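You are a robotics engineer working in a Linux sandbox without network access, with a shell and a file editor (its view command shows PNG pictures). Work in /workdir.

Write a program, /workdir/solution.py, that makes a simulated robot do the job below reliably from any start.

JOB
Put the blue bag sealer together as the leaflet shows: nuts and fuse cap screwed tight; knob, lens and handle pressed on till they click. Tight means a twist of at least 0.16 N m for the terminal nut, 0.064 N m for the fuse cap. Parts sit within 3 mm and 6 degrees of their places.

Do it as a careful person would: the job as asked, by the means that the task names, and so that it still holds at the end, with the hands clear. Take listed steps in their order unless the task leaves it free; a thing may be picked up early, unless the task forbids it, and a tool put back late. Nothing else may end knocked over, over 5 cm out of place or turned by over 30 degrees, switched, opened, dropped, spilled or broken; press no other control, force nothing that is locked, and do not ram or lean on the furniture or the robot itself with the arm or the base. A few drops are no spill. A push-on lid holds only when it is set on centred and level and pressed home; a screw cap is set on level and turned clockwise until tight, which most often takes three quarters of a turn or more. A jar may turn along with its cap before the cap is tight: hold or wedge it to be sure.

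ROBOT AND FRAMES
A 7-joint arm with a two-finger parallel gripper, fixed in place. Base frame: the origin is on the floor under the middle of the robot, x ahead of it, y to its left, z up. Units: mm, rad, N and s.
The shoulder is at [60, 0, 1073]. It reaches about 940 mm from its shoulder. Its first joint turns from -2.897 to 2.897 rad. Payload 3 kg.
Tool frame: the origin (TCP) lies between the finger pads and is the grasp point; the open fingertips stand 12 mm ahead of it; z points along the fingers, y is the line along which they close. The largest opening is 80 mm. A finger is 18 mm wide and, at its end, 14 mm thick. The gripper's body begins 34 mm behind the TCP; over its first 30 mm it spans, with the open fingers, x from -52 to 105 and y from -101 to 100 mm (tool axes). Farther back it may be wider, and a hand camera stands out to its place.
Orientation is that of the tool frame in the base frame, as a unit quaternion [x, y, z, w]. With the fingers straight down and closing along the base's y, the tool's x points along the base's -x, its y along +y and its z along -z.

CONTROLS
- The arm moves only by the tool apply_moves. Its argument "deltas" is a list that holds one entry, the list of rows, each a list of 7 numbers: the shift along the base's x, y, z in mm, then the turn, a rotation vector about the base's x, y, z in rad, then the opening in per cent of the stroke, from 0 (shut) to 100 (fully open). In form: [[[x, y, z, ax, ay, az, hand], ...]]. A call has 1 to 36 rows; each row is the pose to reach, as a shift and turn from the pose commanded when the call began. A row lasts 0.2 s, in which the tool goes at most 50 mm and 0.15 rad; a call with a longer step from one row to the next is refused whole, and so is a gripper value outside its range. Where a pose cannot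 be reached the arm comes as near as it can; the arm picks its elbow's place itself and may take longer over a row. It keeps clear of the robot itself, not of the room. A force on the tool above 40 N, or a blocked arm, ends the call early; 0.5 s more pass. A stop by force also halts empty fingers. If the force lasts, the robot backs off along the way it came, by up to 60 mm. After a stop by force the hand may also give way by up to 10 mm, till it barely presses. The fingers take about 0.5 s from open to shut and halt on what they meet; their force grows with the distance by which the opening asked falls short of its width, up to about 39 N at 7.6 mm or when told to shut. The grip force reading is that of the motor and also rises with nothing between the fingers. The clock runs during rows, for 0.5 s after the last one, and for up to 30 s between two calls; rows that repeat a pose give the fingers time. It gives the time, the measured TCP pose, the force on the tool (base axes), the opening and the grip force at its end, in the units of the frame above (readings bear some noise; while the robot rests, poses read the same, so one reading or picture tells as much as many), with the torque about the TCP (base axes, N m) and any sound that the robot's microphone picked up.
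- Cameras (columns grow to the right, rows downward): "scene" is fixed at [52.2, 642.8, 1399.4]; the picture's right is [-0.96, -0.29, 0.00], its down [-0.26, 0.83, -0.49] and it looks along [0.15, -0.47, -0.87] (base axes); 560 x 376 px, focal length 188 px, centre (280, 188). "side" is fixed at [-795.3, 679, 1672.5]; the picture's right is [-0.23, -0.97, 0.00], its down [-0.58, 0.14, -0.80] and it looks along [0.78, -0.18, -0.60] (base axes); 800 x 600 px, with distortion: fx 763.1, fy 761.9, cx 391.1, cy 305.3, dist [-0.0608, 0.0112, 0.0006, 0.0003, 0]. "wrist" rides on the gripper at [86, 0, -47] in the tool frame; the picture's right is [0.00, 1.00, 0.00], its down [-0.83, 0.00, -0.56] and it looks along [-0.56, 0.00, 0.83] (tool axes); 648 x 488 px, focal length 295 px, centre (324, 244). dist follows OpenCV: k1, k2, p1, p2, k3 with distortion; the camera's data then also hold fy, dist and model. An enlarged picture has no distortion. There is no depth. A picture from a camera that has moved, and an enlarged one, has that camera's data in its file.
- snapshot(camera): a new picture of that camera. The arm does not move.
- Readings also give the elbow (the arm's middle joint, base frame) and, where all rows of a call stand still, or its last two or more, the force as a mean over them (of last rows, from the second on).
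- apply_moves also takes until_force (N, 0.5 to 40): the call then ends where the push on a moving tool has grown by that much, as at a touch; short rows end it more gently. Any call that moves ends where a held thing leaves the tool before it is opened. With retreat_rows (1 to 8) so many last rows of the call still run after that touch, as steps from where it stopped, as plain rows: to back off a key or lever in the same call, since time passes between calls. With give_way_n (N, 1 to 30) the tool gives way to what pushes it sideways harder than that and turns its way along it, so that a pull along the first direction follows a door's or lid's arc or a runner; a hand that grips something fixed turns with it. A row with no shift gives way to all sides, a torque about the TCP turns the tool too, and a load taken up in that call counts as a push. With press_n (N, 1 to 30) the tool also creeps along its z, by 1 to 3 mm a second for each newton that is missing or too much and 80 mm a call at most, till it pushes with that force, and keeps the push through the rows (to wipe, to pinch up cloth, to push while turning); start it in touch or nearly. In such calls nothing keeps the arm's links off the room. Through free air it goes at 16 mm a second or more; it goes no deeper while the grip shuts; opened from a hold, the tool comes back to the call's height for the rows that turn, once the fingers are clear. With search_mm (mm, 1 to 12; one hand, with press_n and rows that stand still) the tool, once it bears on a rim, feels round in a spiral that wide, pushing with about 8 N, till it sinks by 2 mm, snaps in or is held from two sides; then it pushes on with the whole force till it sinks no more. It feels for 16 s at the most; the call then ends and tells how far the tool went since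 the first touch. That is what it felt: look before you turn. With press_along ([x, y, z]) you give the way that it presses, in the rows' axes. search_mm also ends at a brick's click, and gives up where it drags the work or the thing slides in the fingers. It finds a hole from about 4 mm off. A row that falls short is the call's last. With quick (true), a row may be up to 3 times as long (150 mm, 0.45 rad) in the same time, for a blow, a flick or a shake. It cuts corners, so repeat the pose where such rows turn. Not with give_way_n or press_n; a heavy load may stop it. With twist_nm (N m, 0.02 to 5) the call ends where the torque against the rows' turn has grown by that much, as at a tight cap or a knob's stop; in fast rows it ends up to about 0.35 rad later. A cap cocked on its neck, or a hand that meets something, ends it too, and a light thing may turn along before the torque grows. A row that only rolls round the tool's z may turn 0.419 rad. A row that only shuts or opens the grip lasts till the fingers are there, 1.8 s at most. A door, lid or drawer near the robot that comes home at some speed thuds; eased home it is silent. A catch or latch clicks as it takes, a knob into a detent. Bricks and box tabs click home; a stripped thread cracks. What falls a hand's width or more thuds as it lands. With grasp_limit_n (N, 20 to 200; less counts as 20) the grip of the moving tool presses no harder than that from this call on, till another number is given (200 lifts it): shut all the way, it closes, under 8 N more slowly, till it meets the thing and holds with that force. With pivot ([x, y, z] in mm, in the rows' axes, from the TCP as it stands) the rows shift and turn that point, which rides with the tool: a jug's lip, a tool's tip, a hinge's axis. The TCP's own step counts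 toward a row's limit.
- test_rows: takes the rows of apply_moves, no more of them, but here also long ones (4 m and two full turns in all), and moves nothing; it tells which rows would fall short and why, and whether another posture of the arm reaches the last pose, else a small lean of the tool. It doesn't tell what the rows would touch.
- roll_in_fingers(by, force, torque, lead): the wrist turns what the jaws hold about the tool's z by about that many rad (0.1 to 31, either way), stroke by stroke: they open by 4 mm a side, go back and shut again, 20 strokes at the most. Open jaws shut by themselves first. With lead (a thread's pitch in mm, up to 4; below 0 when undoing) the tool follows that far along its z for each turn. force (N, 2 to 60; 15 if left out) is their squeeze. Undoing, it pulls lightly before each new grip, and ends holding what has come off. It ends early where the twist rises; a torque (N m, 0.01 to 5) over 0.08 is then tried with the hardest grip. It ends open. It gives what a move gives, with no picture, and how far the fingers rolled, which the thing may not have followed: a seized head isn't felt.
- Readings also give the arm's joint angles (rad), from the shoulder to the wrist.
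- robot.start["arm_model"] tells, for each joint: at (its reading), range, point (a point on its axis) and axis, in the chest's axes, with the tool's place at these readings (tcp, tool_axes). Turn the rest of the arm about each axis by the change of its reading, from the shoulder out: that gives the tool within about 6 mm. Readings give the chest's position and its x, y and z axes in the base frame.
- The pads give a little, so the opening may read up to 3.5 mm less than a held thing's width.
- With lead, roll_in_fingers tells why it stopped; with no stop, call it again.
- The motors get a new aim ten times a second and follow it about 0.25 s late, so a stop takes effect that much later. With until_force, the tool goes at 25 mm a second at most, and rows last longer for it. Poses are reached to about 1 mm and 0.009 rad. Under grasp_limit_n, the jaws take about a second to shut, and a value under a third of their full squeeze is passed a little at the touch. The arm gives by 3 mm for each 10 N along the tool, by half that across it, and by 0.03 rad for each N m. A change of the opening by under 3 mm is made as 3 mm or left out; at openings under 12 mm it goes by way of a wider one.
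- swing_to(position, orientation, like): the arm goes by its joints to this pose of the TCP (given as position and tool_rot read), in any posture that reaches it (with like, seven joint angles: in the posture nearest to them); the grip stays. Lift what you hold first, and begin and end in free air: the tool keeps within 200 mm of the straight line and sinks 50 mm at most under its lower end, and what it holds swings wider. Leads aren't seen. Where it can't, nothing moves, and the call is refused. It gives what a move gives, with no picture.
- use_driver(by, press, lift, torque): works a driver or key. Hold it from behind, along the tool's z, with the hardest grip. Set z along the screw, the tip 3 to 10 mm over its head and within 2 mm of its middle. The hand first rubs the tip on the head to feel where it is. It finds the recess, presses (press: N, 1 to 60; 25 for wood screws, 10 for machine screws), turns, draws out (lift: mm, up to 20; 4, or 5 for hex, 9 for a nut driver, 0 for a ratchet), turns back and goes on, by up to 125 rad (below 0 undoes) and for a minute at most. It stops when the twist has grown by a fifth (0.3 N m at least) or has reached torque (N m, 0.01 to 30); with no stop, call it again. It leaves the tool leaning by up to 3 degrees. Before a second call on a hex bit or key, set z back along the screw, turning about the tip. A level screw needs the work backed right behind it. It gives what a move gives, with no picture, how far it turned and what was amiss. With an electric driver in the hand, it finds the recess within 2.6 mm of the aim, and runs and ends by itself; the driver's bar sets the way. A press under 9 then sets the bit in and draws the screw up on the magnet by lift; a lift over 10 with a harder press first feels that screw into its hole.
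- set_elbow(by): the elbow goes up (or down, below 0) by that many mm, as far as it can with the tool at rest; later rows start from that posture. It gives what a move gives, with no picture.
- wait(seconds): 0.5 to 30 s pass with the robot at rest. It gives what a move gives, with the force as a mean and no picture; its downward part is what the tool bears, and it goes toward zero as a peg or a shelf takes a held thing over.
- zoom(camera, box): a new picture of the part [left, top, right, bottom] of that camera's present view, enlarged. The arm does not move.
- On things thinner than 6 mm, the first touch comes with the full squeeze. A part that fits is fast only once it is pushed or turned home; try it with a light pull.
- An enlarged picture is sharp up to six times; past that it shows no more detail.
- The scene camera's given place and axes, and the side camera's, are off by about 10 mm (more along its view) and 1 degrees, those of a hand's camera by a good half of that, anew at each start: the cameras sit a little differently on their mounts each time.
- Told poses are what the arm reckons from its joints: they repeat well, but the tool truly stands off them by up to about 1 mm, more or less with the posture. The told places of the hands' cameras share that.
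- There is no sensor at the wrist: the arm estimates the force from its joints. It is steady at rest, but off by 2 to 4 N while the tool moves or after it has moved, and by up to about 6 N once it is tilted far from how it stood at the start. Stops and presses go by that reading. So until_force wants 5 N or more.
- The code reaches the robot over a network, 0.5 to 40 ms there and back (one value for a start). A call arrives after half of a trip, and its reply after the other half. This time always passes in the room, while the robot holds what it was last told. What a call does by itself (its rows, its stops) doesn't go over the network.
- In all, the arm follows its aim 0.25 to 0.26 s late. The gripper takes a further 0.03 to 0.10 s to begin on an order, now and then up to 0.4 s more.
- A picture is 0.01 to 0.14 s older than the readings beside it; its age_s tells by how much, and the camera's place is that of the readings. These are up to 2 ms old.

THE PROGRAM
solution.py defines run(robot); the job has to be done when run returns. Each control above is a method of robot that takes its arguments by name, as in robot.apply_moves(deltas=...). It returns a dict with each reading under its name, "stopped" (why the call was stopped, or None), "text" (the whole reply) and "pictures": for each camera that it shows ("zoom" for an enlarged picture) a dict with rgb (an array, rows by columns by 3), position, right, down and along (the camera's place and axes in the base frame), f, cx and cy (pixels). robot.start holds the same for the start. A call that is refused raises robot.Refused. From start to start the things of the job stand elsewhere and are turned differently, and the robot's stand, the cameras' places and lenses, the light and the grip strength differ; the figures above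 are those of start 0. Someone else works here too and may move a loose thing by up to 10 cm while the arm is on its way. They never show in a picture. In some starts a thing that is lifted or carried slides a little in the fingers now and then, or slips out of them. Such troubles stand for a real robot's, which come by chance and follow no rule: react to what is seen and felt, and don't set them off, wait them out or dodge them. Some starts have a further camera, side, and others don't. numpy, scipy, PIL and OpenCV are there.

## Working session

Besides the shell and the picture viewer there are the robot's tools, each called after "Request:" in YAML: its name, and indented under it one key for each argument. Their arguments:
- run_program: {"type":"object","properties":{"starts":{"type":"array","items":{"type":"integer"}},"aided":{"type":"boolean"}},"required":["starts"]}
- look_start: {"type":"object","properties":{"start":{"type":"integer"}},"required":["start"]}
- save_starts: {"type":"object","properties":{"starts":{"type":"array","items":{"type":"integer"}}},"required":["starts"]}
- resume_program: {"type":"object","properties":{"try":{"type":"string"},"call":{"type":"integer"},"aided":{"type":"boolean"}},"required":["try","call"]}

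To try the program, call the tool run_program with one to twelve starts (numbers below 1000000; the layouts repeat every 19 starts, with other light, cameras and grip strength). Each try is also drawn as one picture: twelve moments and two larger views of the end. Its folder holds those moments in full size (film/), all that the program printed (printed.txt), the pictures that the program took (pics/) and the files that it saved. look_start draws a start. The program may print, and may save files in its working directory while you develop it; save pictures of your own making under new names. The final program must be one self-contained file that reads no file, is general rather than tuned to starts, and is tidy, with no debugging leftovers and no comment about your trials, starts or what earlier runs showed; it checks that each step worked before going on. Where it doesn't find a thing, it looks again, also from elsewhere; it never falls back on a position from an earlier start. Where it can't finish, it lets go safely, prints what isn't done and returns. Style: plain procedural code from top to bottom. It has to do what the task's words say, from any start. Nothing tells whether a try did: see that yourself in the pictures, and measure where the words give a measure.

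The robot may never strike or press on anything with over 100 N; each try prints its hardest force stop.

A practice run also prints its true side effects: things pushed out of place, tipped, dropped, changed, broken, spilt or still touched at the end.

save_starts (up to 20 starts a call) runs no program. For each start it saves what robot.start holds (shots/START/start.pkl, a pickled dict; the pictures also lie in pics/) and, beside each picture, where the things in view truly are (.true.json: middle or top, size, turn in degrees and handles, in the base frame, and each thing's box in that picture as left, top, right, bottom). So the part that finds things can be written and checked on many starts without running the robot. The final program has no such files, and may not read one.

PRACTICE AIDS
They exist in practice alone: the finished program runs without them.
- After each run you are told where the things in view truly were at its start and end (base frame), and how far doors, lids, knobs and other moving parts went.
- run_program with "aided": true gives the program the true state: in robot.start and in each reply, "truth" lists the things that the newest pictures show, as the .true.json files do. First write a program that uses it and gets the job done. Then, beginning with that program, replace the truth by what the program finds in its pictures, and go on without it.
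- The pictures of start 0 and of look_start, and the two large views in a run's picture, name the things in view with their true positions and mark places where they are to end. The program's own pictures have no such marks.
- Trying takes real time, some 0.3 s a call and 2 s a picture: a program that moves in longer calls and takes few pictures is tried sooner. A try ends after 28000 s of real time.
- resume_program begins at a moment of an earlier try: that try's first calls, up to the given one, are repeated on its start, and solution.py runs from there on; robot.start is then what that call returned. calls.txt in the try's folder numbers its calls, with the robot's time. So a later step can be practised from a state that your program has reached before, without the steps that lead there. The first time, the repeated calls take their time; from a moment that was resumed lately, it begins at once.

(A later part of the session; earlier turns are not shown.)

```bash
cd /workdir; cat src/70_fitting.py src/80_main.py
```

```text
# ---------------------------------------------------------------- fitting a part

FORWARD = np.array([0.0, -1.0, 0.0])
ALONG, ACROSS = np.pi, np.pi / 2

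# The side that each part comes from, its distance from its seat where it is lined up, and how near it has to come
# to where the hand stops to have found its way in.
APPROACHES = {
    "bar": (UP, 24, 3), "element": (UP, 17, 2.5), "nut": (UP, 14, 8.5), "cover": (UP, 13, 3),
    "rail": (UP, 16, 2), "fuse": (UP, 22, 4.5), "cap": (UP, 29, 5.5), "knob": (UP, 15, 6.5),
    "lens": (UP, 14, 6.5), "arm": (UP, 45, 3.5), "pin": (FORWARD, 61, 2), "handle": (UP, 14, 4.5),
}

# How low over a part's seat the fingertips can go; the part settles the rest of the way when it is let go.
FLOORS = {"bar": 0.8, "element": 1.0, "cover": 0.0, "rail": 10.6, "fuse": 18.6}

# The arm hides the case below it, so the case is looked at from beside the arm's seat.
ARM_LOOKOUT = np.array([0.0, -70.0, 0.0])

# The arm can still swing and sag a little when it is set down, and the handle goes with it.
TOLERANCES = {"arm": 3.5, "handle": 9.0}

# Threads: their pitch and the twist that they are turned to, a little over the one asked for.
THREADS = {"nut": (1.0, 0.19), "cap": (1.5, 0.085)}
CLICKING = ("knob", "lens", "handle")


def stop_distance(part, held):
    """How far from its seat the held part is where the hand stops."""
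    tips = apply(inverse(held), grid_of((-8, 8), [0], [FINGERTIP]))
    return max(-0.5, FLOORS.get(part["name"], -np.inf) - tips[:, 2].min())


def hand_for(job, part, offset):
    """The hand's pose that has the held part at the offset from its seat (in the case's axes)."""
    return shifted(seat_for(job, part, job["held"]), job["case"][:3, :3] @ offset) @ inverse(job["held"])


def off_seat(job, part, T):
    """How far a pose of the part is from its seat, in the case's axes."""
    return apply(inverse(job["case"] @ part["seat"]), T[:3, 3])


def see_work(job, part):
    """Looks at the held part and at the case; returns whether the case shows."""
    view = take_view(job)
    see_held(job, part, view)
    in_hand = [(SHAPES[part["name"]], view["tool"] @ job["held"])]
    case = see_case(job, view, in_hand)
    if part["name"] == "handle" and case:
        arm = named(job, "arm")
        arm["pose"], _ = fit(SHAPES["arm"], arm["pose"], [view], (0.3, 1, 0.3, 0.001, 0.001, 0.007), screens=in_hand)
    return case


def seat_shift(job, part):
    """How far the tab for the handle stands off its place, since the arm has some play on its pin."""
    if part["name"] != "handle":
        return np.zeros(3)
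    return off_seat(job, part, named(job, "arm")["pose"] @ pose((TAB_X, 0, 0))) * (1, 1, 0)


def gap_between(name, first, second):
    """The greatest distance between like points of a part in two poses."""
    return np.linalg.norm(apply(first, BODIES[name]) - apply(second, BODIES[name]), axis=1).max()


def line_up(job, part, offset):
    """Brings the held part, by sight, to the offset from its seat. Returns whether it is still held."""
    for _ in range(4):
        move(job, hand_for(job, part, offset + seat_shift(job, part)), pace=10, until_force=2 * TOUCH)
        if not holding(job):
            return False
        if part["name"] == "arm":
            see_held(job, part, take_view(job))
        else:
            see_work(job, part)
        wanted = hand_for(job, part, offset + seat_shift(job, part))
        if gap_between(part["name"], tool_pose(job) @ job["held"], wanted @ job["held"]) < 1.0:
            break
    return holding(job)


def carry(job, part):
    """Carries the lifted part to above its seat. Returns whether it is still held."""
    side, hover, _ = APPROACHES[part["name"]]
    for _ in range(3):
        if not transport(job, part, hand_for(job, part, side * hover + ARM_LOOKOUT * (part["name"] == "arm"))):
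            return False
        if see_work(job, part) or not holding(job):
            return holding(job)
        look_for_case(job)
    raise Trouble("the sealer's case does not show clearly")


def weave_arm_in(job, part):
    """Lowers the arm's hinge end into the bracket while swaying it from side to side, since the fit is close."""
    heights = np.arange(43, 32, -0.5)
    sways = 1.6 * np.sin(np.arange(len(heights)) * np.pi / 3)
    follow(job, [hand_for(job, part, (0, sway, height)) for sway, height in zip(sways, heights)], until_force=2 * TOUCH)


def set_on(job, part):
    """Lines the held part up and feels it into its place. Returns whether it went in."""
    side, hover, inside = APPROACHES[part["name"]]
    across = np.array([(1, 0, 0), np.cross(side, (1, 0, 0))])
    for dither in np.array([(0, 0), (0, 0), (0, 0.8), (0, -0.8), (0.8, 0), (-0.8, 0)]) @ across:
        if not line_up(job, part, side * hover + dither):
            return False
        if part["name"] == "arm":
            weave_arm_in(job, part)
        stop = stop_distance(part, job["held"])
        feel_way(job, hand_for(job, part, side * stop + dither + seat_shift(job, part)), 2.5)
        see_held(job, part, take_view(job))
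        if not holding(job) or off_seat(job, part, tool_pose(job) @ job["held"]) @ side < stop + inside:
            return holding(job)
    move(job, hand_for(job, part, side * hover), pace=10)
    return False


def see_at_seat(job, part):
    """Looks for the part on or just over its seat. Returns how far it is from sitting right, in mm."""
    view, shape = take_view(job), SHAPES[part["name"]]
    if not see_case(job, view, [(shape, job["case"] @ part["seat"])]):
        return None
    seat, screens = job["case"] @ part["seat"], screens_for(job, part)
    tilts = np.outer(np.linspace(-0.12, 0.12, 13), (0, 1, 0))
    perched = scan(shape, raised(seat, 8), [view], (6, 6, 10), 1.5, tilts, screens)
    near, freedom = seat, (2, 2, 2, 0.01, 0.02, 0.02 * bool(PERIODS[part["name"]]))
    if part["name"] == "handle":
        near, freedom = scan(shape, seat, [view], (0, 8, 0), 1.0, screens=screens), (0.05, 2, 0.05, 0, 0, 0.01)
    T, share = fit_near_or_far(shape, near, perched, view, freedom, screens)
    if share * min(1.0, colour_share(part["name"], T, [view]) / 0.2) < (0.3 if FACES[part["name"]][0] == "black" else 0.45):
        lose(part, seat[:3, 3])
        return np.inf
    part["pose"] = T
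    return gap_between(part["name"], T, seat)


def wring(job, part):
    """Gives the part two last strokes with a hard grip, which end with the fingers slipping on it."""
    start = hand_pose(tool_pose(job)[:3, 3], yaw_of(job["case"]) + np.pi / 2 + 0.9)
    for _ in range(2):
        move(job, start)
        set_opening(job, 0, grasp_limit_n=38)
        stay(job, 3)
        move(job, start @ pose(turn=(0, 0, 1.5)), turn_pace=0.1)
        set_opening(job, GRIPS[part["name"]][0] + ROOM, grasp_limit_n=200)


def screw_tight(job, part):
    """Turns the part down its thread. Returns whether it is down and has stood the twist twice."""
    pitch, twist = THREADS[part["name"]]
    wrung = False
    for _ in range(7):
        rolled = command(job, "roll_in_fingers", by=3.0 if wrung else 5 * np.pi, force=20, torque=twist, lead=pitch)
        job["opening"] = 100 * rolled["width"] / STROKE
        move(job, hand_pose(tool_pose(job)[:3, 3], yaw_of(job["case"]) + np.pi / 2 + 0.3))
        if see_at_seat(job, part) is None or part["pose"] is None or not on_its_post(job, part):
            return False
        height = max(0.0, off_seat(job, part, part["pose"])[2])
        place = apply(job["case"] @ part["seat"], np.add(GRIPS[part["name"]][1], height * UP))
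        move(job, hand_pose(place, heading_of(tool_pose(job))), pace=3, until_force=TOUCH)
        if height < 1.2 and (rolled["stopped"] or wrung):
            wring(job, part)
            if wrung:
                return True
            wrung = True
    return False


def push_till_click(job, forces):
    """Pushes down with each of the forces in turn; returns whether a click was heard."""
    for force in forces:
        start = tool_pose(job)
        bottom = raised(start, -3 - 0.3 * force)
        through = follow(job, path_between(start, bottom, 0.6, 0.1) + [bottom] + path_between(bottom, start, 4, 0.1),
                         until_force=force)
        clicked = any(word in job["reading"]["text"] for word in ("snap", "click"))
        if not through:
            move(job, start, pace=3)
        if clicked:
            return True
    return False


def press_home(job, part):
    """Presses the part on, first in the fingers and then with their tips. Returns whether it clicked."""
    top = apply(tool_pose(job) @ job["held"], (0, 0, FACES[part["name"]][1]))
    if push_till_click(job, (18, 28)):
        return True
    let_go(job)
    set_opening(job, 0)
    feel_way(job, hand_pose(top + (FINGERTIP - 3) * UP, heading_of(tool_pose(job))), 3)
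    return push_till_click(job, (25, 34))


def inspect(job, part):
    """Looks down at the part's seat with open fingers; returns whether the part sits there."""
    for _ in range(2):
        heading, height = (ACROSS, 90) if part["name"] == "arm" else (part["heading"], 50)
        place = apply(job["case"] @ part["seat"], GRIPS[part["name"]][1]) + height * UP
        travel(job, hand_pose(place, yaw_of(job["case"]) + heading))
        gap = see_at_seat(job, part)
        if gap is not None:
            return gap < TOLERANCES.get(part["name"], 2.6)
        look_for_case(job)
    raise Trouble("the sealer's case does not show clearly")


def centre_arm(job, handle):
    """Shuts the fingers round the handle, over its place, since the arm's free end may have swung aside on its pin."""
    for _ in range(3):
        if close_in(job, job["case"] @ handle["seat"] @ hand_pose(GRIPS["handle"][1], ALONG), STROKE - ROOM):
            set_opening(job, 0)
        let_go(job)
        if inspect(job, handle) and abs(off_seat(job, handle, handle["pose"])[1]) < 1.8:
            return
    raise Trouble("the pressure arm does not stay over the strip")


def on_its_post(job, part):
    """Whether a part that is screwed or pressed on stands where only that is left to do."""
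    x, y, z = off_seat(job, part, part["pose"]) - seat_shift(job, part)
    return part["name"] in (*THREADS, *CLICKING) and np.hypot(x, y) < 3 and z < APPROACHES[part["name"]][2] + 0.5


def fit_part(job, part):
    """Fetches the part and fits it, trying again when it is lost or does not sit right."""
    fast, job["bumps"] = part["name"] not in (*THREADS, *CLICKING), []
    for _ in range(10):
        if part["pose"] is None:
            look_for(job, part)
        if not grip_part(job, part):
            continue
        if on_its_post(job, part) or lift(job, part) and part["direct"] and carry(job, part) and set_on(job, part):
            if not fast and tool_pose(job)[2, 2] < -0.998:
                fast = screw_tight(job, part) if part["name"] in THREADS else press_home(job, part)
            let_go(job)
        else:
            give_up_hold(job, part)
            if np.hypot(*off_seat(job, part, pose(part["last"]))[:2]) > 30:
                continue
        if inspect(job, part) and fast:
            if part["name"] == "handle":
                centre_arm(job, part)
            part["done"] = True
            return
        fast = part["name"] not in (*THREADS, *CLICKING)
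    raise Trouble(f"the {part['label']} does not sit right")


# ---------------------------------------------------------------- the job

# The leaflet's steps: the part, its name in words, its seat in the case's frame and the hand's heading there.
STEPS = [
    ("bar", "insulating bar", (STRIP_X, STRIP_Y, DECK), ALONG),
    ("element", "heating element", (STRIP_X, STRIP_Y, DECK + 8), ALONG),
    ("nut", "terminal nut by the hinge", (STUD_X[0], STRIP_Y, DECK + 9), ACROSS),
    ("nut", "terminal nut at the free end", (STUD_X[1], STRIP_Y, DECK + 9), ACROSS),
    ("cover", "strip cover", (STRIP_X, STRIP_Y, DECK + 1), ALONG),
    ("rail", "back clamp rail", (STRIP_X, RAIL_Y[0] + 0.5, DECK), ALONG),
    ("rail", "front clamp rail", (STRIP_X, RAIL_Y[1] - 0.5, DECK), ALONG),
    ("fuse", "fuse", (FUSE_X, CONTROL_Y, DECK), ACROSS),
    ("cap", "fuse cap", (FUSE_X, CONTROL_Y, DECK + 8.5), ACROSS),
    ("knob", "timer knob", (TIMER_X, CONTROL_Y, DECK + 2), ACROSS),
    ("lens", "lamp lens", (LAMP_X, CONTROL_Y, DECK + 1.5), ACROSS),
    ("arm", "pressure arm", (0, STRIP_Y, HINGE_Z - 25), ALONG),
    ("pin", "hinge pin", (HINGE_X, STRIP_Y - 30.2, HINGE_Z), ACROSS),
    ("handle", "handle", (TAB_X, STRIP_Y, HINGE_Z + 10), ALONG),
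]


def new_job(robot):
    job = {"robot": robot, "reading": robot.start, "opening": 100.0, "case": None, "held": None,
           "bumps": [], "backdrop": np.zeros((0, 3))}
    job["mount"] = job["told_mount"] = inverse(tool_pose(job)) @ told_camera(robot.start["pictures"]["wrist"])
    job["parts"] = [{"name": name, "label": label, "seat": pose(seat), "heading": heading}
                    for name, label, seat, heading in STEPS]
    job["things"] = [{"name": name} for name in ("tray", "rack", "stand")] + job["parts"]
    for thing in job["things"]:
        thing.update(pose=None, last=None, done=False, missed=[])
    return job


def clear_away(job):
    """Puts back what is still held and lifts the hand clear."""
    if job["held"] is not None:
        give_up_hold(job, next(part for part in job["parts"] if not part["done"]))
    if job["case"] is not None:
        move(job, at_height(job, tool_pose(job), TRAVEL_HEIGHT + 60))


def run(robot):
    job = new_job(robot)
    try:
        survey(job)
        for part in job["parts"]:
            fit_part(job, part)
    except (Trouble, robot.Refused) as trouble:
        print(f"Stopped: {trouble}.")
    clear_away(job)
    missing = [part["label"] for part in job["parts"] if not part["done"]]
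    print("Not fitted: " + ", ".join(missing) + "." if missing else "The sealer is put together.")
```

```bash
cd /workdir; cat src/10_geometry.py src/40_robot.py src/45_space.py src/55_grips.py
```

```text
import cv2
import numpy as np
from scipy.optimize import least_squares
from scipy.spatial.transform import Rotation


# ---------------------------------------------------------------- poses (4 x 4 matrices, mm and rad)

UP = np.array([0.0, 0.0, 1.0])


def pose(shift=(0, 0, 0), turn=(0, 0, 0)):
    T = np.eye(4)
    T[:3, :3] = Rotation.from_rotvec(turn).as_matrix()
    T[:3, 3] = shift
    return T


def level_pose(place, yaw):
    return pose(place, (0, 0, yaw))


def inverse(T):
    return np.linalg.inv(T)


def apply(T, points):
    return np.asarray(points, float) @ T[:3, :3].T + T[:3, 3]


def yaw_of(T):
    return np.arctan2(T[1, 0], T[0, 0])


def turn_of(T):
    return Rotation.from_matrix(T[:3, :3]).as_rotvec()


def wrap(angle):
    return (angle + np.pi) % (2 * np.pi) - np.pi


def unit(vectors):
    return vectors / np.maximum(np.linalg.norm(vectors, axis=-1, keepdims=True), 1e-9)


def grid_of(*axes):
    return np.array(np.meshgrid(*axes)).reshape(len(axes), -1).T




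# ---------------------------------------------------------------- moving the arm
# "job" is a dict with the robot, its last reading, the opening it was last told, and what is known so far.

SHOULDER = np.array([60.0, 0.0, 1073.0])
FINGERTIP = 12.0
TRAVEL_HEIGHT = 160.0
TOUCH = 8.0


class Trouble(Exception):
    """A step did not work out."""


def hand_pose(place, heading, pitch=0.0):
    """Fingers down, with the camera looking along the heading; pitch turns the camera's view downward."""
    return level_pose(place, heading) @ pose(turn=(0, np.pi + pitch, 0))


def shifted(T, shift):
    return pose(shift) @ T


def raised(T, height):
    return shifted(T, (0, 0, height))


def backed(T, distance):
    return T @ pose((0, 0, -distance))


def tilt_of(T):
    """The angle between a thing's upright and the vertical."""
    return np.arccos(np.clip(T[2, 2], -1, 1))


def heading_of(T):
    return np.arctan2(-T[0, 1], T[1, 1])


def azimuth_of(place):
    return np.arctan2(place[1] - SHOULDER[1], place[0] - SHOULDER[0])


def wrist_angle(T):
    """The hand's heading against the arm's, counted from the middle of the last joint's range."""
    return wrap(heading_of(T) - azimuth_of(T[:3, 3]) - np.pi / 4)


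def within_reach(T):
    outward = T[:3, 3] - SHOULDER
    wrist = outward - 207 * T[:3, 2] - 88 * unit(outward - T[:3, 2] * (outward @ T[:3, 2]))
    ahead, aside, _ = level_pose((0, 0, 0), -azimuth_of(T[:3, 3]))[:3, :3] @ T[:3, 2]
    return 215 < np.linalg.norm(wrist) < 708 and ahead < 0.55 and abs(wrist_angle(T)) + abs(aside) < 2.75


def tool_pose(job):
    T = pose(job["reading"]["position"])
    T[:3, :3] = Rotation.from_quat(job["reading"]["tool_rot"]).as_matrix()
    return T


def path_between(start, end, pace, turn_pace, wound=0.0):
    """Poses from start to end, turning the way round that the wrist can go.
    Wound is by how many whole turns the wrist's angle at the start differs from what the pose tells."""
    shift = end[:3, 3] - start[:3, 3]
    spin = wrist_angle(end) - wrist_angle(start) - 2 * np.pi * wound + wrap(azimuth_of(end[:3, 3]) - azimuth_of(start[:3, 3]))
    lean = turn_of(inverse(start) @ level_pose((0, 0, 0), -spin) @ end)
    count = max(1, int(np.ceil(max(np.linalg.norm(shift) / pace, np.hypot(spin, np.linalg.norm(lean)) / turn_pace))))
    poses = []
    for share in np.arange(1, count + 1) / count:
        T = level_pose((0, 0, 0), share * spin) @ start @ pose(turn=share * lean)
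        T[:3, 3] = start[:3, 3] + share * shift
        poses.append(T)
    return poses


def command(job, control, **arguments):
    job["reading"] = getattr(job["robot"], control)(**arguments)
    return job["reading"]


def follow(job, poses, **options):
    """Goes through the poses, one to a row. Returns whether it got through without a stop."""
    while poses:
        here, rows = tool_pose(job), []
        step = poses[0] @ inverse(here)
        if np.linalg.norm(poses[0][:3, 3] - here[:3, 3]) > 49 or np.linalg.norm(turn_of(step)) > 0.149:
            return False
        for T in poses[:36]:
            turn = turn_of(T @ inverse(here))
            if np.linalg.norm(turn) > 2.8:
                break
            rows.append([float(value) for value in (*(T[:3, 3] - here[:3, 3]), *turn, job["opening"])])
        if command(job, "apply_moves", deltas=[rows], **options)["stopped"]:
            return False
        poses = poses[len(rows):]
    return True


def move(job, *targets, pace=40.0, turn_pace=0.12, **options):
    """Goes through the target poses at the pace (mm a row). Returns whether it got there without a stop."""
    poses, start = [], tool_pose(job)
    wound = np.round((-job["reading"]["joint angles"][6] - np.pi / 4 - wrist_angle(start)) / (2 * np.pi))
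    for target in targets:
        poses += path_between(start, target, pace, turn_pace, wound) + [target]
        start, wound = target, 0
    return follow(job, poses, **options)


def stay(job, rows, **options):
    return command(job, "apply_moves", deltas=[[[0.0] * 6 + [job["opening"]]] * rows], **options)


def set_opening(job, width, **options):
    """Opens or shuts the fingers to the width in mm; returns the width they come to."""
    job["opening"] = float(np.clip(100 * width / STROKE, 0, 100))
    return stay(job, 2, **options)["width"]


def at_height(job, T, height):
    """The pose straight above or below T, that far over the counter."""
    return raised(T, job["case"][2, 3] + height - T[2, 3])


def travel(job, target):
    """Goes to the target: straight if it is close by, else up, over everything on the counter, and down."""
    here = tool_pose(job)
    if np.linalg.norm(target[:2, 3] - here[:2, 3]) < 15 and np.linalg.norm(turn_of(inverse(here) @ target)) < 0.15:
        return move(job, target)
    stops = [at_height(job, T, TRAVEL_HEIGHT) for T in (here, target)]
    return move(job, *[stop for stop, T in zip(stops, (here, target)) if stop[2, 3] > T[2, 3] + 1], target)


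# ---------------------------------------------------------------- the hand camera

def told_camera(picture):
    T = pose(picture["position"])
    T[:3, :3] = Rotation.from_matrix(np.c_[picture["right"], picture["down"], picture["along"]]).as_matrix()
    return T


def take_view(job):
    """A picture from the hand camera, with all that is needed to measure in it."""
    picture = job["robot"].snapshot(camera="wrist")["pictures"]["wrist"]
    tool = told_camera(picture) @ inverse(job["told_mount"])
    view = {"rgb": picture["rgb"], "tones": tones_of(picture["rgb"]), "colours": colours_of(picture["rgb"]),
            "f": picture["f"], "centre": np.array([picture["cx"], picture["cy"]]) - 0.5,
            "tool": tool, "screens": [(finger_shape(job["reading"]["width"]), tool)]}
    set_mount([view], job["mount"])
    return view


def set_mount(views, mount):
    for view in views:
        view["camera"] = view["tool"] @ mount
        view["free"] = free_of_fingers(view)


def viewpoint(job, target, heading, pitch, distance):
    """The hand's pose from which the camera looks straight at the target."""
    T = hand_pose((0, 0, 0), heading, pitch)
    camera = T @ job["mount"]
    return shifted(T, target - camera[:3, 3] - distance * camera[:3, 2])


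# ---------------------------------------------------------------- keeping clear of things

MARGIN = 10.0


def other_things(job, part):
    """The name and pose of everything on the counter that has been found, other than the part."""
    return [("case", job["case"])] + [(thing["name"], thing["pose"]) for thing in job["things"]
                                      if thing is not part and thing["pose"] is not None]


def obstacles(job, part):
    """Points on everything, other than the part, that the hand has to keep clear of."""
    return np.vstack([job["backdrop"], *job["bumps"]] + [apply(T, BODIES[name]) for name, T in other_things(job, part)])


def around(points, place, radius):
    return points[np.hypot(*(points[:, :2] - place[:2]).T) < radius]


def hand_blocks(opening, shut=0.0):
    """The fingertips and fingers with the room that they sweep as they shut, the body and the camera:
    how far each spans in x and in y to either side, and its front in z."""
    return [(-9, 9, shut / 2, opening / 2 + 14, FINGERTIP), (-11, 11, shut / 2 + 4, opening / 2 + 28, -8),
            (-35, 35, -101, 101, -38), (-52, 90, -45, 45, -46), (-52, 105, -45, 45, -57)]


def clearance(hand, opening, points, shut=0.0):
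    """The least gap between the points and the hand as it comes in to that pose."""
    x, y, z = apply(inverse(hand), points).T
    return min(np.max([back - x, x - ahead, inner - np.abs(y), np.abs(y) - outer, z - front], axis=0).min(initial=99.0)
               for back, ahead, inner, outer, front in hand_blocks(opening, shut))


def lowest_point(hand, opening):
    """The height of the hand's lowest corner."""
    return min(apply(hand, grid_of((back, ahead), (-outer, outer), [front]))[:, 2].min()
               for back, ahead, _, outer, front in hand_blocks(opening))


def clear_height(job, hand, opening, points, margin=MARGIN):
    """The pose at which the hand, on its way straight up from there, is clear of everything by the margin."""
    points = around(points, hand[:3, 3], 230)
    hand = raised(hand, max(0.0, job["case"][2, 3] + 2 * margin - lowest_point(hand, opening)))
    for _ in range(60):
        gap = clearance(hand, opening, points)
        if gap > margin - 0.5:
            break
        hand = raised(hand, max(2.0, margin - gap))
    return hand


def clear_with_load(job, part, hand, points):
    """The lowest pose straight above or below the hand's at which it and the held part are clear of everything."""
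    frame = level_pose((*hand[:2, 3], 0), heading_of(hand))
    load = apply(inverse(frame) @ hand @ job["held"], BODIES[part["name"]][::5])
    local = apply(inverse(frame), around(points, hand[:3, 3], 260))
    below = ((local[:, :2] > load[:, :2].min(axis=0) - MARGIN) & (local[:, :2] < load[:, :2].max(axis=0) + MARGIN)).all(axis=1)
    ground = local[below, 2].max(initial=job["case"][2, 3] + RIM)
    return clear_height(job, raised(hand, ground + MARGIN - load[:, 2].min()), job["width"], points)


def transport(job, part, target):
    """Takes the held part to over the target, slowly and no higher than it takes to clear what is in the way."""
    here, points = tool_pose(job), obstacles(job, part)
    route = [here]
    if part["name"] in LONG and abs(wrist_angle(target) - wrist_angle(here)) > 1.6:
        route += path_between(here, shifted(target, here[:3, 3] - target[:3, 3]), 12, 0.06)
    route += path_between(route[-1], target, 12, 0.06)
    needed = np.array([clear_with_load(job, part, T, points)[2, 3] for T in route])
    needed[[0, -1]] = np.maximum(needed[[0, -1]], (here[2, 3], target[2, 3]))
    heights = np.minimum(np.maximum.accumulate(needed), np.maximum.accumulate(needed[::-1])[::-1])
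    poses = [here]
    for T, before, height, after in zip(route, np.r_[heights[0], heights], heights, np.r_[heights[1:], heights[-1]]):
        poses += path_between(poses[-1], raised(T, max(before, height, after) - T[2, 3]), 13, 0.07)
    return follow(job, poses[1:] + poses[-1:])


# ---------------------------------------------------------------- choosing a grip

# How each part is gripped: its width there, the TCP's place in its frame, how far the fingertips then reach down
# its sides, and the places along it between which the grip may shift.
GRIPS = {
    "bar": (22, (30, 0, 14), 6, (-90, 90)), "element": (6, (80, 0, 8.3), 4.7, (-90, 90)),
    "cover": (28.4, (30, 0, 10), 11.7, (-80, 80)), "rail": (13, (30, 0, 15), 6, (-70, 70)),
    "arm": (36, (20, 0, 31), 15, (10, 30)), "nut": (23, (0, 0, 15.5), 9.5, None), "fuse": (6.2, (0, 0, 32), 12, None),
    "cap": (23.3, (0, 0, 22), 14, None), "knob": (25, (0, 0, 15), 12, None), "lens": (17, (0, 0, 15), 10, None),
    "pin": (16, (0, -3, 3), 9, None), "handle": (46, (0, 0, 17), 11, None),
}
ROOM = 10.0
PIVOT = pose((0, 0, 7))
LEANS, PITCHES = (0, -0.08, -0.16, -0.24, 0.12, 0.24), (-0.53, -0.3, 0, 0.3, 0.6, 0.9)
ROLLS = {roll: pose(turn=(roll, 0, 0)) for roll in (0, -0.12, 0.12, -0.22, 0.22, -0.32, 0.32)}
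ATTITUDES = np.array([hand_pose((0, 0, 0), 0, pitch) @ pose(turn=(roll, 0, 0))
                      for pitch, roll in grid_of(np.arange(-16, 25), np.arange(-28, 29)) * 0.05])
HEADROOM = np.array([-lowest_point(attitude, 30) for attitude in ATTITUDES])


def slant_of(name, up):
    """How far a part is from lying as it does in the sealer, given the vertical in its own frame."""
    if name == "pin":
        return np.arcsin(np.clip(np.abs(up[..., 1]), 0, 1))
    return np.arccos(np.clip(np.abs(up[..., 2]) if name in REVERSIBLE else up[..., 2], -1, 1))


def symmetries(name):
    """The motions after which a part is the same."""
    turns = [level_pose((0, 0, 0), turn) for turn in np.arange(0, 6.2, PERIODS[name] or np.pi / 12)]
    return turns + [flipped(name, T) for T in turns if name in REVERSIBLE]


def pinches(name):
    """The places to pinch a part: a cost, the hand's pose in the part's frame, the width and the fingertips' reach."""
    width, place, overlap, span = GRIPS[name]
    if span:
        return [(0.05 * abs(along - place[0]) + cost, hand_pose((along, 0, place[2]), heading), width, overlap)
                for along in np.arange(span[0], span[1] + 1, 10)
                for cost, heading in ((0, np.pi), (20, 0))[:1 + (name == "arm")]]
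    if name == "pin":
        return [(0, hand_pose(place, np.pi / 2), width, overlap), (8, hand_pose(place, -np.pi / 2), width, overlap)]
    if name == "handle":
        return [(0, hand_pose(place, 0), width, overlap), (5, hand_pose(place, np.pi / 2), 72, overlap)]
    return [(0.4 * lower, hand_pose(place - lower * UP, 0), width, overlap + lower)
            for lower in ((0, 5, 10) if name == "fuse" else (0,))]


def side_pinches(name):
    """Further places to pinch a part that has to be tipped over."""
    width, _, overlap, span = GRIPS[name]
    if name == "pin":
        return [(0, pose(turn=(-np.pi / 2, 0, 0)) @ hand_pose((0, 0, 62), heading), 6, 10) for heading in (1.57, -1.57)]
    if not span or name == "element":
        return []
    low, high = 15 * (name == "arm"), FACES[name][1]
    sides = [(np.pi / 2, width, high - low), (-np.pi / 2, width, high - low), (np.pi, high - low, width)]
    return [(0.05 * abs(along), pose((along, 0, (low + high) / 2), (turn, 0, 0))
             @ hand_pose((0, 0, depth / 2 + FINGERTIP - min(overlap, 8)), heading), across, min(overlap, 8))
            for along in np.arange(-span[1], span[1] + 1, 20) for turn, depth, across in sides for heading in (0, np.pi)]


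def pinch_variants(name, overlap, leans):
    """Ways to lean and shift the hand on a pinch: a cost, the lean, the change of pose and how deep the pads bite."""
    contact, variants = np.outer(np.arange(FINGERTIP - overlap, 20), UP), []
    for lean, lift, aside in grid_of(leans, np.arange(0, 11, 1 if name in ("fuse", "lens") else 2), (0,) if PERIODS[name] else (0, -3, 3)):
        change = PIVOT @ pose(turn=(0, lean, 0)) @ inverse(PIVOT) @ pose((aside, 0, -lift))
        x, _, z = apply(inverse(change), contact).T
        variants.append((1.5 * lift + 0.8 * abs(aside), lean, change, np.minimum(9 - np.abs(x), FINGERTIP - z).max()))
    return [variant for variant in variants if variant[3] > 1.4]


def grip_choices(job, part, places, most_lean, price):
    """The ways to grip the part, the cheapest first: a cost, the hand's pose in the part's frame, the part's pose
    in the hand once the fingers have shut and squared it, and its width. Price tells the cost of the latter pose."""
    name, usual, choices = part["name"], yaw_of(job["case"]) + np.pi / 2 + 0.4, []
    for cost, pinch, width, overlap in places:
        for same in symmetries(name):
            hand = part["pose"] @ same @ pinch
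            plumb = np.arctan2(-hand[2, 0], -hand[2, 2])
            leans = [lean for lean in np.r_[LEANS, wrap(plumb + np.array(PITCHES))]
                     if abs(lean) <= most_lean and -0.6 < wrap(lean - plumb) < 1 and abs(hand[2, 1]) < 0.6]
            for extra, lean, change, bite in pinch_variants(name, overlap, leans):
                held = inverse(pinch @ change)
                extra += cost + price(held) + 1.5 * abs(wrap(heading_of(hand) - usual)) + 4 * abs(wrap(lean - plumb))
                choices += [(extra + 35 * abs(roll) + 4 * max(0, 4 - bite + abs(roll) * width / 2),
                             same @ pinch @ change @ rolled, held, width) for roll, rolled in ROLLS.items()
                            if not roll or abs(lean) < 0.3 and bite - abs(roll) * width / 2 > 2]
    return sorted(choices, key=lambda choice: choice[0])


def best_attitude(name, held, slant):
    """The cost of letting a part go so that it comes to lie better than at that slant, and the hand's attitude for it."""
    tipping = np.arctan2(*np.ptp(BODIES[name][:, 1:], axis=0))
    limit = (tipping if slant < np.pi - tipping else np.pi - tipping) - 0.15
    ups = ATTITUDES[:, 2, :3] @ held[:3, :3]
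    slants = slant_of(name, ups)
    costs = 25 * slants + 200 * (slants > limit) + HEADROOM + 300 * np.abs(ups[:, 0]) * (name in LONG)
    return costs.min(), ATTITUDES[costs.argmin()]


def seat_for(job, part, held):
    """The part's seat, turned in the way that suits the hand best among those that fit."""
    seat = job["case"] @ part["seat"]
    period = PERIODS[part["name"]]
    turn = wrap(yaw_of(job["case"]) + part["heading"] + part["swing"] - heading_of(seat @ inverse(held)))
    return seat @ pose(turn=(0, 0, period * np.round(turn / period) if period else turn))


def crowding(job, hand, width, points):
    """The cost of the hand coming close to things; it is high where it would touch them."""
    opening = min(STROKE, width + ROOM)
    if not within_reach(hand) or lowest_point(hand, opening) < job["case"][2, 3] + 0.3:
        return np.inf
    gap = clearance(hand, opening, points, width - 4)
    return 2 * max(0.0, 3 - gap) + 60 * (gap < 0.3)


def crowding_at_seat(job, part, held, width, points):
    """The cost of the hand coming close to things at the seat, and the swing from its usual heading that helps most."""
    costs = []
    for swing in np.arange(-4, 5) * np.pi / 6 if held[2, 2] > -0.9 and not PERIODS[part["name"]] else [0.0]:
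        hand = raised(seat_for(job, dict(part, swing=swing), held) @ inverse(held), stop_distance(part, held) + 0.5)
        depth = np.clip(-0.2 - clearance(hand, width + 6, points, width - 4), 0, 4) if within_reach(hand) else np.inf
        costs.append((20 * depth + abs(swing), swing))
    return min(costs)


def choose_grip(job, part):
    """The best way to grip the part: the hand's pose in the part's frame ("hand"), the part's pose in the hand
    ("held"), its width, whether it can go straight to its seat or has to be set down first, and the swing there."""
    name, points, best = part["name"], obstacles(job, part), {"cost": np.inf}
    here, there = (around(points, T[:3, 3], 215 if name in LONG else 170) for T in (part["pose"], job["case"] @ part["seat"]))
    slant, free_lean = slant_of(name, part["pose"][2, :3]), 0.3 if name in (*LONG, "pin") else np.pi
    plans = [(True, pinches(name), min(free_lean, 1.25 if name == "fuse" else 0.5), lambda held: 22 * np.arccos(-held[2, 2])),
             (False, pinches(name) + side_pinches(name), free_lean, lambda held: 20 + best_attitude(name, held, slant)[0])]
    for direct, *plan in plans:
        for cost, hand, held, width in grip_choices(job, part, *plan) if best["cost"] > 35 else []:
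            if cost > best["cost"]:
                break
            cost += crowding(job, part["pose"] @ hand, width, here)
            extra, swing = crowding_at_seat(job, part, held, width, there) if direct and cost < best["cost"] else (0, 0.0)
            if cost + extra < best["cost"]:
                best = {"cost": cost + extra, "hand": hand, "held": held, "width": width, "direct": direct, "swing": swing}
    if "hand" not in best:
        raise Trouble(f"the {part['label']} is out of reach")
    return best
```

```bash
cd /workdir; cat src/60_fetch.py src/50_survey.py
```

```text
# ---------------------------------------------------------------- fetching a part and setting it down

def screens_for(job, part):
    """The shapes that may hide some of the part."""
    stand = named(job, "stand")["pose"]
    screens = [(SHAPES["case"], job["case"])] + fitted_shapes(job)
    return screens + ([(SHAPES["stand"], stand)] if part["name"] == "fuse" and stand is not None else [])


def lose(part, place):
    """Notes that the part has to be looked for, round that place first."""
    part["pose"], part["last"] = None, place


def look_closely(job, part, views):
    """Takes one more view of a loose part and corrects its pose; returns whether it is still there."""
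    views.append(take_view(job))
    screens = screens_for(job, part)
    T, sure = max((pin_down(part["name"], part["pose"], views, span, screens=screens) for span in ((0, 0, 0), (6, 6, 2))),
                  key=lambda found: found[1])
    _, still = pin_down(part["name"], T, views[-1:], (0, 0, 0), 0.0, screens)
    if min(sure, still) < 0.8 * SURE:
        part["missed"].append(part["pose"][:3, 3])
        lose(part, part["pose"][:3, 3])
        return False
    part["pose"] = T
    return True


def look_from_above(job, part, hand, height, views):
    """Looks at the part with the open hand upright, that far over its pose; returns whether the part is there."""
    above = hand_pose(hand[:3, 3] + height * UP, heading_of(hand))
    above = above if within_reach(above) else raised(hand, height)
    job["opening"] = 100.0
    travel(job, clear_height(job, above, STROKE, obstacles(job, None)))
    return look_closely(job, part, views)


def feel_way(job, target, pace):
    """Goes to the target until the hand touches something; returns how far short of it the hand stays."""
    for _ in range(2):
        move(job, target, pace=pace, until_force=TOUCH)
        short = np.linalg.norm(tool_pose(job)[:3, 3] - target[:3, 3])
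        if short < 1.5:
            break
    return short


def let_go(job):
    set_opening(job, job["reading"]["width"] + 8)
    back = backed(tool_pose(job), 22)
    move(job, back, raised(back, 23), pace=10)
    set_opening(job, STROKE)
    job["held"] = None


def holding(job):
    return job["held"] is not None and job["reading"]["width"] > job["width"] - 2.5


def close_in(job, hand, opening):
    """Brings the fingers round a part; returns whether nothing was in their way."""
    job["opening"] = 100 * opening / STROKE
    near = clear_height(job, backed(hand, 28), opening, obstacles(job, None), MARGIN / 2)
    if near[2, 2] > -0.95:
        travel(job, near)
    else:
        move(job, near, pace=8)
    return feel_way(job, hand, 5) < 3.5


def grip_part(job, part):
    """Looks at the part on the way down and takes hold of it. Returns whether it is in the fingers."""
    views = []
    if not look_from_above(job, part, part["pose"] @ choose_grip(job, part)["hand"], 135, views):
        return False
    grip = choose_grip(job, part)
    if not look_from_above(job, part, part["pose"] @ grip["hand"], 45, views):
        return False
    hand, width, opening = part["pose"] @ grip["hand"], grip["width"], min(STROKE, grip["width"] + ROOM)
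    part.update(home=part["home"] if "home" in part else part["pose"], direct=grip["direct"], swing=grip["swing"])
    if close_in(job, hand, opening):
        shut = set_opening(job, 0, grasp_limit_n=200)
        if width - 4.5 < shut < width + 0.6 + 20 * abs((grip["held"] @ grip["hand"])[2, 1]):
            job["held"], job["width"] = grip["held"], min(shut, width)
            job["held"][[0, 2], 3] += (inverse(tool_pose(job)) @ hand)[[0, 2], 3]
            return True
    if job["reading"]["width"] > width:
        job["bumps"].append(apply(tool_pose(job), grid_of((-6, 6), (-opening / 2 - 7, opening / 2 + 7), [FINGERTIP])))
    job["opening"] = 100 * opening / STROKE
    let_go(job)
    return False


def see_held(job, part, view):
    """Corrects where the part sits in the fingers, in which it may have slid; returns whether it shows there."""
    name, start, screens = part["name"], view["tool"] @ job["held"], screens_for(job, part)
    closing = np.abs(job["held"][1, :3]) > 0.7
    freedom = np.r_[np.where(closing, 0.3, 1.0), np.where(closing, 0.02, 0.004) * telling_turns(name)]
    if not PERIODS[name]:
        freedom = np.array([1, 1, 0.5, 0.005, 0.005, 0])
    tilts = np.outer(np.linspace(-0.24, 0.24, 17), (0, 1, 0))
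    slid = scan(SHAPES[name], start, [view], (3 * (name in LONG), 0, 9), 1.0, tilts, screens, view["tool"])
    T, share = fit_near_or_far(SHAPES[name], start, slid, view, freedom, screens, 0.8)
    if share > 0.35:
        job["held"] = inverse(view["tool"]) @ T
    return share > 0.25 and holding(job)


def lift(job, part):
    """Lifts the gripped part clear; returns whether it has come along."""
    move(job, clear_with_load(job, part, tool_pose(job), obstacles(job, part)), pace=6)
    return see_held(job, part, take_view(job))


def set_down(job, part):
    """Sets the held part down where it first lay, as nearly the right way up as the hand can turn it."""
    name, home, points = part["name"], part["home"], obstacles(job, part)
    attitude = best_attitude(name, job["held"], slant_of(name, part["pose"][2, :3]))[1]
    choices = []
    for turn in np.arange(0, 6.2, np.pi if name in LONG else np.pi / 8):
        hand = level_pose((0, 0, 0), yaw_of(home) - yaw_of(attitude @ job["held"]) + turn) @ attitude
        place = apply(home, MIDDLES[name]) - apply(hand @ job["held"], MIDDLES[name])
        place[2] = apply(home, BODIES[name])[:, 2].min() - apply(hand @ job["held"], BODIES[name])[:, 2].min()
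        hand = clear_height(job, shifted(hand, place), job["width"] + ROOM, points, 1.0)
        choices.append((hand[2, 3] + 2 * abs(wrist_angle(hand) - wrist_angle(tool_pose(job))) + 500 * (not within_reach(hand)), hand))
    hand = min(choices, key=lambda choice: choice[0])[1]
    if transport(job, part, hand):
        feel_way(job, hand, 3)


def give_up_hold(job, part):
    """Sets the part down if it is still in the fingers, and lets go."""
    if holding(job):
        set_down(job, part)
    lose(part, apply(tool_pose(job) @ job["held"], MIDDLES[part["name"]]))
    let_go(job)


# ---------------------------------------------------------------- surveying the counter

SURE = 0.42

# Spots in the case's frame to look at, each with the hand's turn and pitch and the camera's distance.
OVERVIEW = [(340, -80, 0.0, 0.3, 270), (280, -70, 0.9, 0.1, 290), (90, 40, 1.5, 0.3, 330), (60, -80, -0.7, 0.2, 290),
            (-20, -70, 0.0, 0.0, 290), (-150, 10, 1.5, 0.3, 330), (-370, -70, 1.0, 0.25, 290), (-320, -70, 0.0, 0.2, 290)]

# Where in the case's frame things are looked for first, how high they lie, and how far they may be turned.
STRIP_TRAY = (((-560, -240), (-170, 120)), 12, 0.3)
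FRONT = (((-250, -240), (250, -50)), 0, 0.5)
KNOB_TRAY = (((140, -240), (520, 120)), 3, np.pi)
HOMES = {"bar": STRIP_TRAY, "element": STRIP_TRAY, "cover": STRIP_TRAY, "rail": STRIP_TRAY, "arm": FRONT,
         "nut": KNOB_TRAY, "stand": KNOB_TRAY, "fuse": KNOB_TRAY, "cap": KNOB_TRAY, "knob": KNOB_TRAY,
         "lens": KNOB_TRAY, "handle": KNOB_TRAY, "pin": (KNOB_TRAY[0], 18, 0.5),
         "tray": (KNOB_TRAY[0], 0, 0.5), "rack": (STRIP_TRAY[0], 0, 0.3)}


def named(job, name):
    return next(thing for thing in job["things"] if thing["name"] == name)


def find_case(job):
    """Sweeps the camera round the robot until it sees the case; returns the views taken."""
    first = azimuth_of(tool_pose(job)[:3, 3])
    way = 0.35 if first < 0.45 else -0.35
    views, points = [], np.zeros((0, 3))
    for step in (0, 1, 2, 3, 4, 1.5, -1, -2, -3):
        azimuth = np.clip(first + step * way, -2.5, 2.5)
        move(job, hand_pose(SHOULDER + (380 * np.cos(azimuth), 380 * np.sin(azimuth), -30), azimuth))
        views.append(take_view(job))
        if len(views) < 2:
            continue
        job["mount"] = mount_by_fingers(views, job["told_mount"])
        set_mount(views, job["mount"])
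        points = np.vstack([points, matched_points(*views[-2:])])
        height = counter_height(points)
        if height is None:
            continue
        frame = level_pose((*SHOULDER[:2], height), azimuth - np.pi / 2)
        T, sure = find("case", views[-3:], frame, ((-600, 200), (600, 900)), np.pi / 2)
        if sure > 0.55:
            job["case"] = T
            return views
    raise Trouble("the sealer's case is not in sight")


def look_at(job, x, y, z, turn, pitch, distance):
    """A view of a spot in the case's frame, from the front turned by that much."""
    target, heading = apply(job["case"], (x, y, z)), yaw_of(job["case"]) + np.pi / 2 + turn
    for extra in (0.0, 0.15, 0.3, -0.15, -0.3):
        T = viewpoint(job, target, heading, pitch + extra, distance)
        if within_reach(T):
            break
    travel(job, clear_height(job, T, STROKE, obstacles(job, None)))
    return take_view(job)


def look_over_counter(job, spots):
    """Takes views of the spots, beginning at the nearer end of their row."""
    here = apply(inverse(job["case"]), tool_pose(job)[:3, 3])
    if abs(spots[0][0] - here[0]) > abs(spots[-1][0] - here[0]):
        spots = spots[::-1]
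    return [look_at(job, x, y, 0, *rest) for x, y, *rest in spots]


def spot_loose_things(job, views):
    """Looks for everything that is not fitted yet where it usually lies; the fuse stands in its stand."""
    loose = [thing for thing in job["things"] if not thing["done"]]
    for thing in loose:
        thing["pose"] = None
    for thing in loose:
        area, height, turn_range = HOMES[thing["name"]]
        doubts = [(place, 0.12) for place in thing["missed"]]
        doubts += [(T[:3, 3], 1.0) for name, T in other_things(job, thing) if name == thing["name"]]
        if thing["name"] == "fuse" and thing["last"] is None and named(job, "stand")["pose"] is not None:
            thing["pose"] = named(job, "stand")["pose"].copy()
            continue
        T, sure = find(thing["name"], views, raised(job["case"], height), area, turn_range, doubts)
        thing["pose"] = T if sure > SURE else None


def survey(job):
    """Finds the case, settles the camera's mount and the counter's height, and finds the loose parts."""
    high_views = find_case(job)
    views = look_over_counter(job, OVERVIEW)
    matches = counter_matches(views, job["case"], np.array([-600, -240]), (560, 80))
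    if len(matches) > 40:
        job["mount"], job["case"][2, 3] = mount_by_counter(views, matches, job["mount"], job["case"][2, 3])
    set_mount(views + high_views, job["mount"])
    job["case"], _ = pin_down("case", job["case"], facing(views, job["case"], 3), (6, 6, 0), 0.02)
    marks = [matched_points(a, b) for a, b in zip(high_views + views, (high_views + views)[1:])]
    job["backdrop"] = apply(job["case"], backdrop_points(apply(inverse(job["case"]), np.vstack(marks))))
    job["overview"] = views
    spot_loose_things(job, views)


def fitted_shapes(job):
    return [(SHAPES[part["name"]], part["pose"]) for part in job["parts"] if part["done"]]


def set_case(job, T):
    """Gives the case, and the parts that are fitted to it, a new pose."""
    for part in job["parts"]:
        if part["done"]:
            part["pose"] = T @ inverse(job["case"]) @ part["pose"]
    job["case"] = T


def see_case(job, view, others=()):
    """Corrects the pose of the case, which slides easily; returns whether it shows in the view."""
    shape, screens = SHAPES["case"], fitted_shapes(job) + list(others)
    turns = np.outer(np.linspace(-0.06, 0.06, 13), (0, 0, 1))
    T, share = fit_near_or_far(shape, job["case"], scan(shape, job["case"], [view], (12, 12, 0), 1.5, turns, screens),
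                               view, (1, 1, 0.5, 0.0005, 0.0005, 0.003), screens)
    if share > 0.44:
        set_case(job, T)
    return share > 0.44


def look_for_case(job):
    """Finds the case again after it has been moved."""
    for turn in (0.0, 0.5):
        views = look_over_counter(job, [(60, -40, turn - 0.6, 0.2, 320), (-40, -40, turn + 0.3, 0.1, 320)])
        T, sure = find("case", views, job["case"], ((-330, -250), (330, 250)), np.pi / 2)
        if sure > 0.4:
            set_case(job, T)
            return
    raise Trouble("the sealer's case is not in sight")


def look_again(job):
    """Takes the views of the first survey once more, beginning at the nearer end of their row."""
    views, here = [], tool_pose(job)[:3, 3]
    first, last = (np.linalg.norm(job["overview"][end]["tool"][:3, 3] - here) for end in (0, -1))
    for before in job["overview"][::1 if first < last else -1]:
        travel(job, before["tool"])
        views.append(take_view(job))
    return views


def hunt_round(job, part, views, spot, radius):
    """The best pose for the part within the radius of a spot in the case's frame, and how sure that is."""
    others = [(name, T) for name, T in other_things(job, part)
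              if len(around(apply(inverse(job["case"]) @ T, BODIES[name]), spot, radius + face_size(part["name"]) + 40))]
    points = np.vstack([job["backdrop"] + 10 * HIGHEST * UP] + [apply(T, BODIES[name]) for name, T in others])
    return hunt(part["name"], views, job["case"], points, [(SHAPES[name], T) for name, T in others], spot[:2], radius,
                [(place, 0.12) for place in part["missed"]])


def look_round(job, spot, distance):
    """Three views of a spot in the case's frame, from different sides."""
    views = [look_at(job, *spot, turn, pitch, distance) for turn, pitch in ((1.1, 0.3), (0.2, 0.1), (-0.8, 0.35))]
    if np.hypot(*spot[:2]) < 200 and distance > 250:
        see_case(job, views[1])
    return views


def confirm(job, part, T, sure):
    """Looks closely at what may be the part, to tell how it lies; returns whether it is the part."""
    if sure < 0.6 * SURE:
        return False
    spot = apply(inverse(job["case"]) @ T, MIDDLES[part["name"]])
    views = look_round(job, spot, 190 + 0.5 * face_size(part["name"]))
    T, sure = hunt_round(job, part, views, spot, 12 + 0.15 * face_size(part["name"]))
    if sure > SURE:
        part["pose"] = T
    else:
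        part["missed"].append(T[:3, 3])
    return sure > SURE


def look_for(job, part):
    """Looks for a part that is not where it was thought to be: round where it last was, then all over the counter."""
    job["opening"] = 100.0
    if part["last"] is not None:
        spot = apply(inverse(job["case"]), part["last"]) * (1, 1, 0)
        views = look_round(job, spot, 340)
        for radius in (70, 170, 170):
            if confirm(job, part, *hunt_round(job, part, views, spot, radius)):
                return
    for turn in (0.0, -0.5):
        views = look_over_counter(job, [(x, y, own + turn, *rest) for x, y, own, *rest in OVERVIEW]) if turn else look_again(job)
        if not see_case(job, facing(views, job["case"], 1)[0]):
            look_for_case(job)
        spot_loose_things(job, views)
        if part["pose"] is not None:
            return
        found = [hunt_round(job, part, facing(views, job["case"] @ pose(spot), 3), spot, 170)
                 for spot in grid_of(np.arange(-480, 481, 240), (-130, 80), [0])]
        if any(confirm(job, part, *candidate) for candidate in sorted(found, key=lambda candidate: -candidate[1])[:3]):
            return
    raise Trouble(f"the {part['label']} is not in sight")
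```

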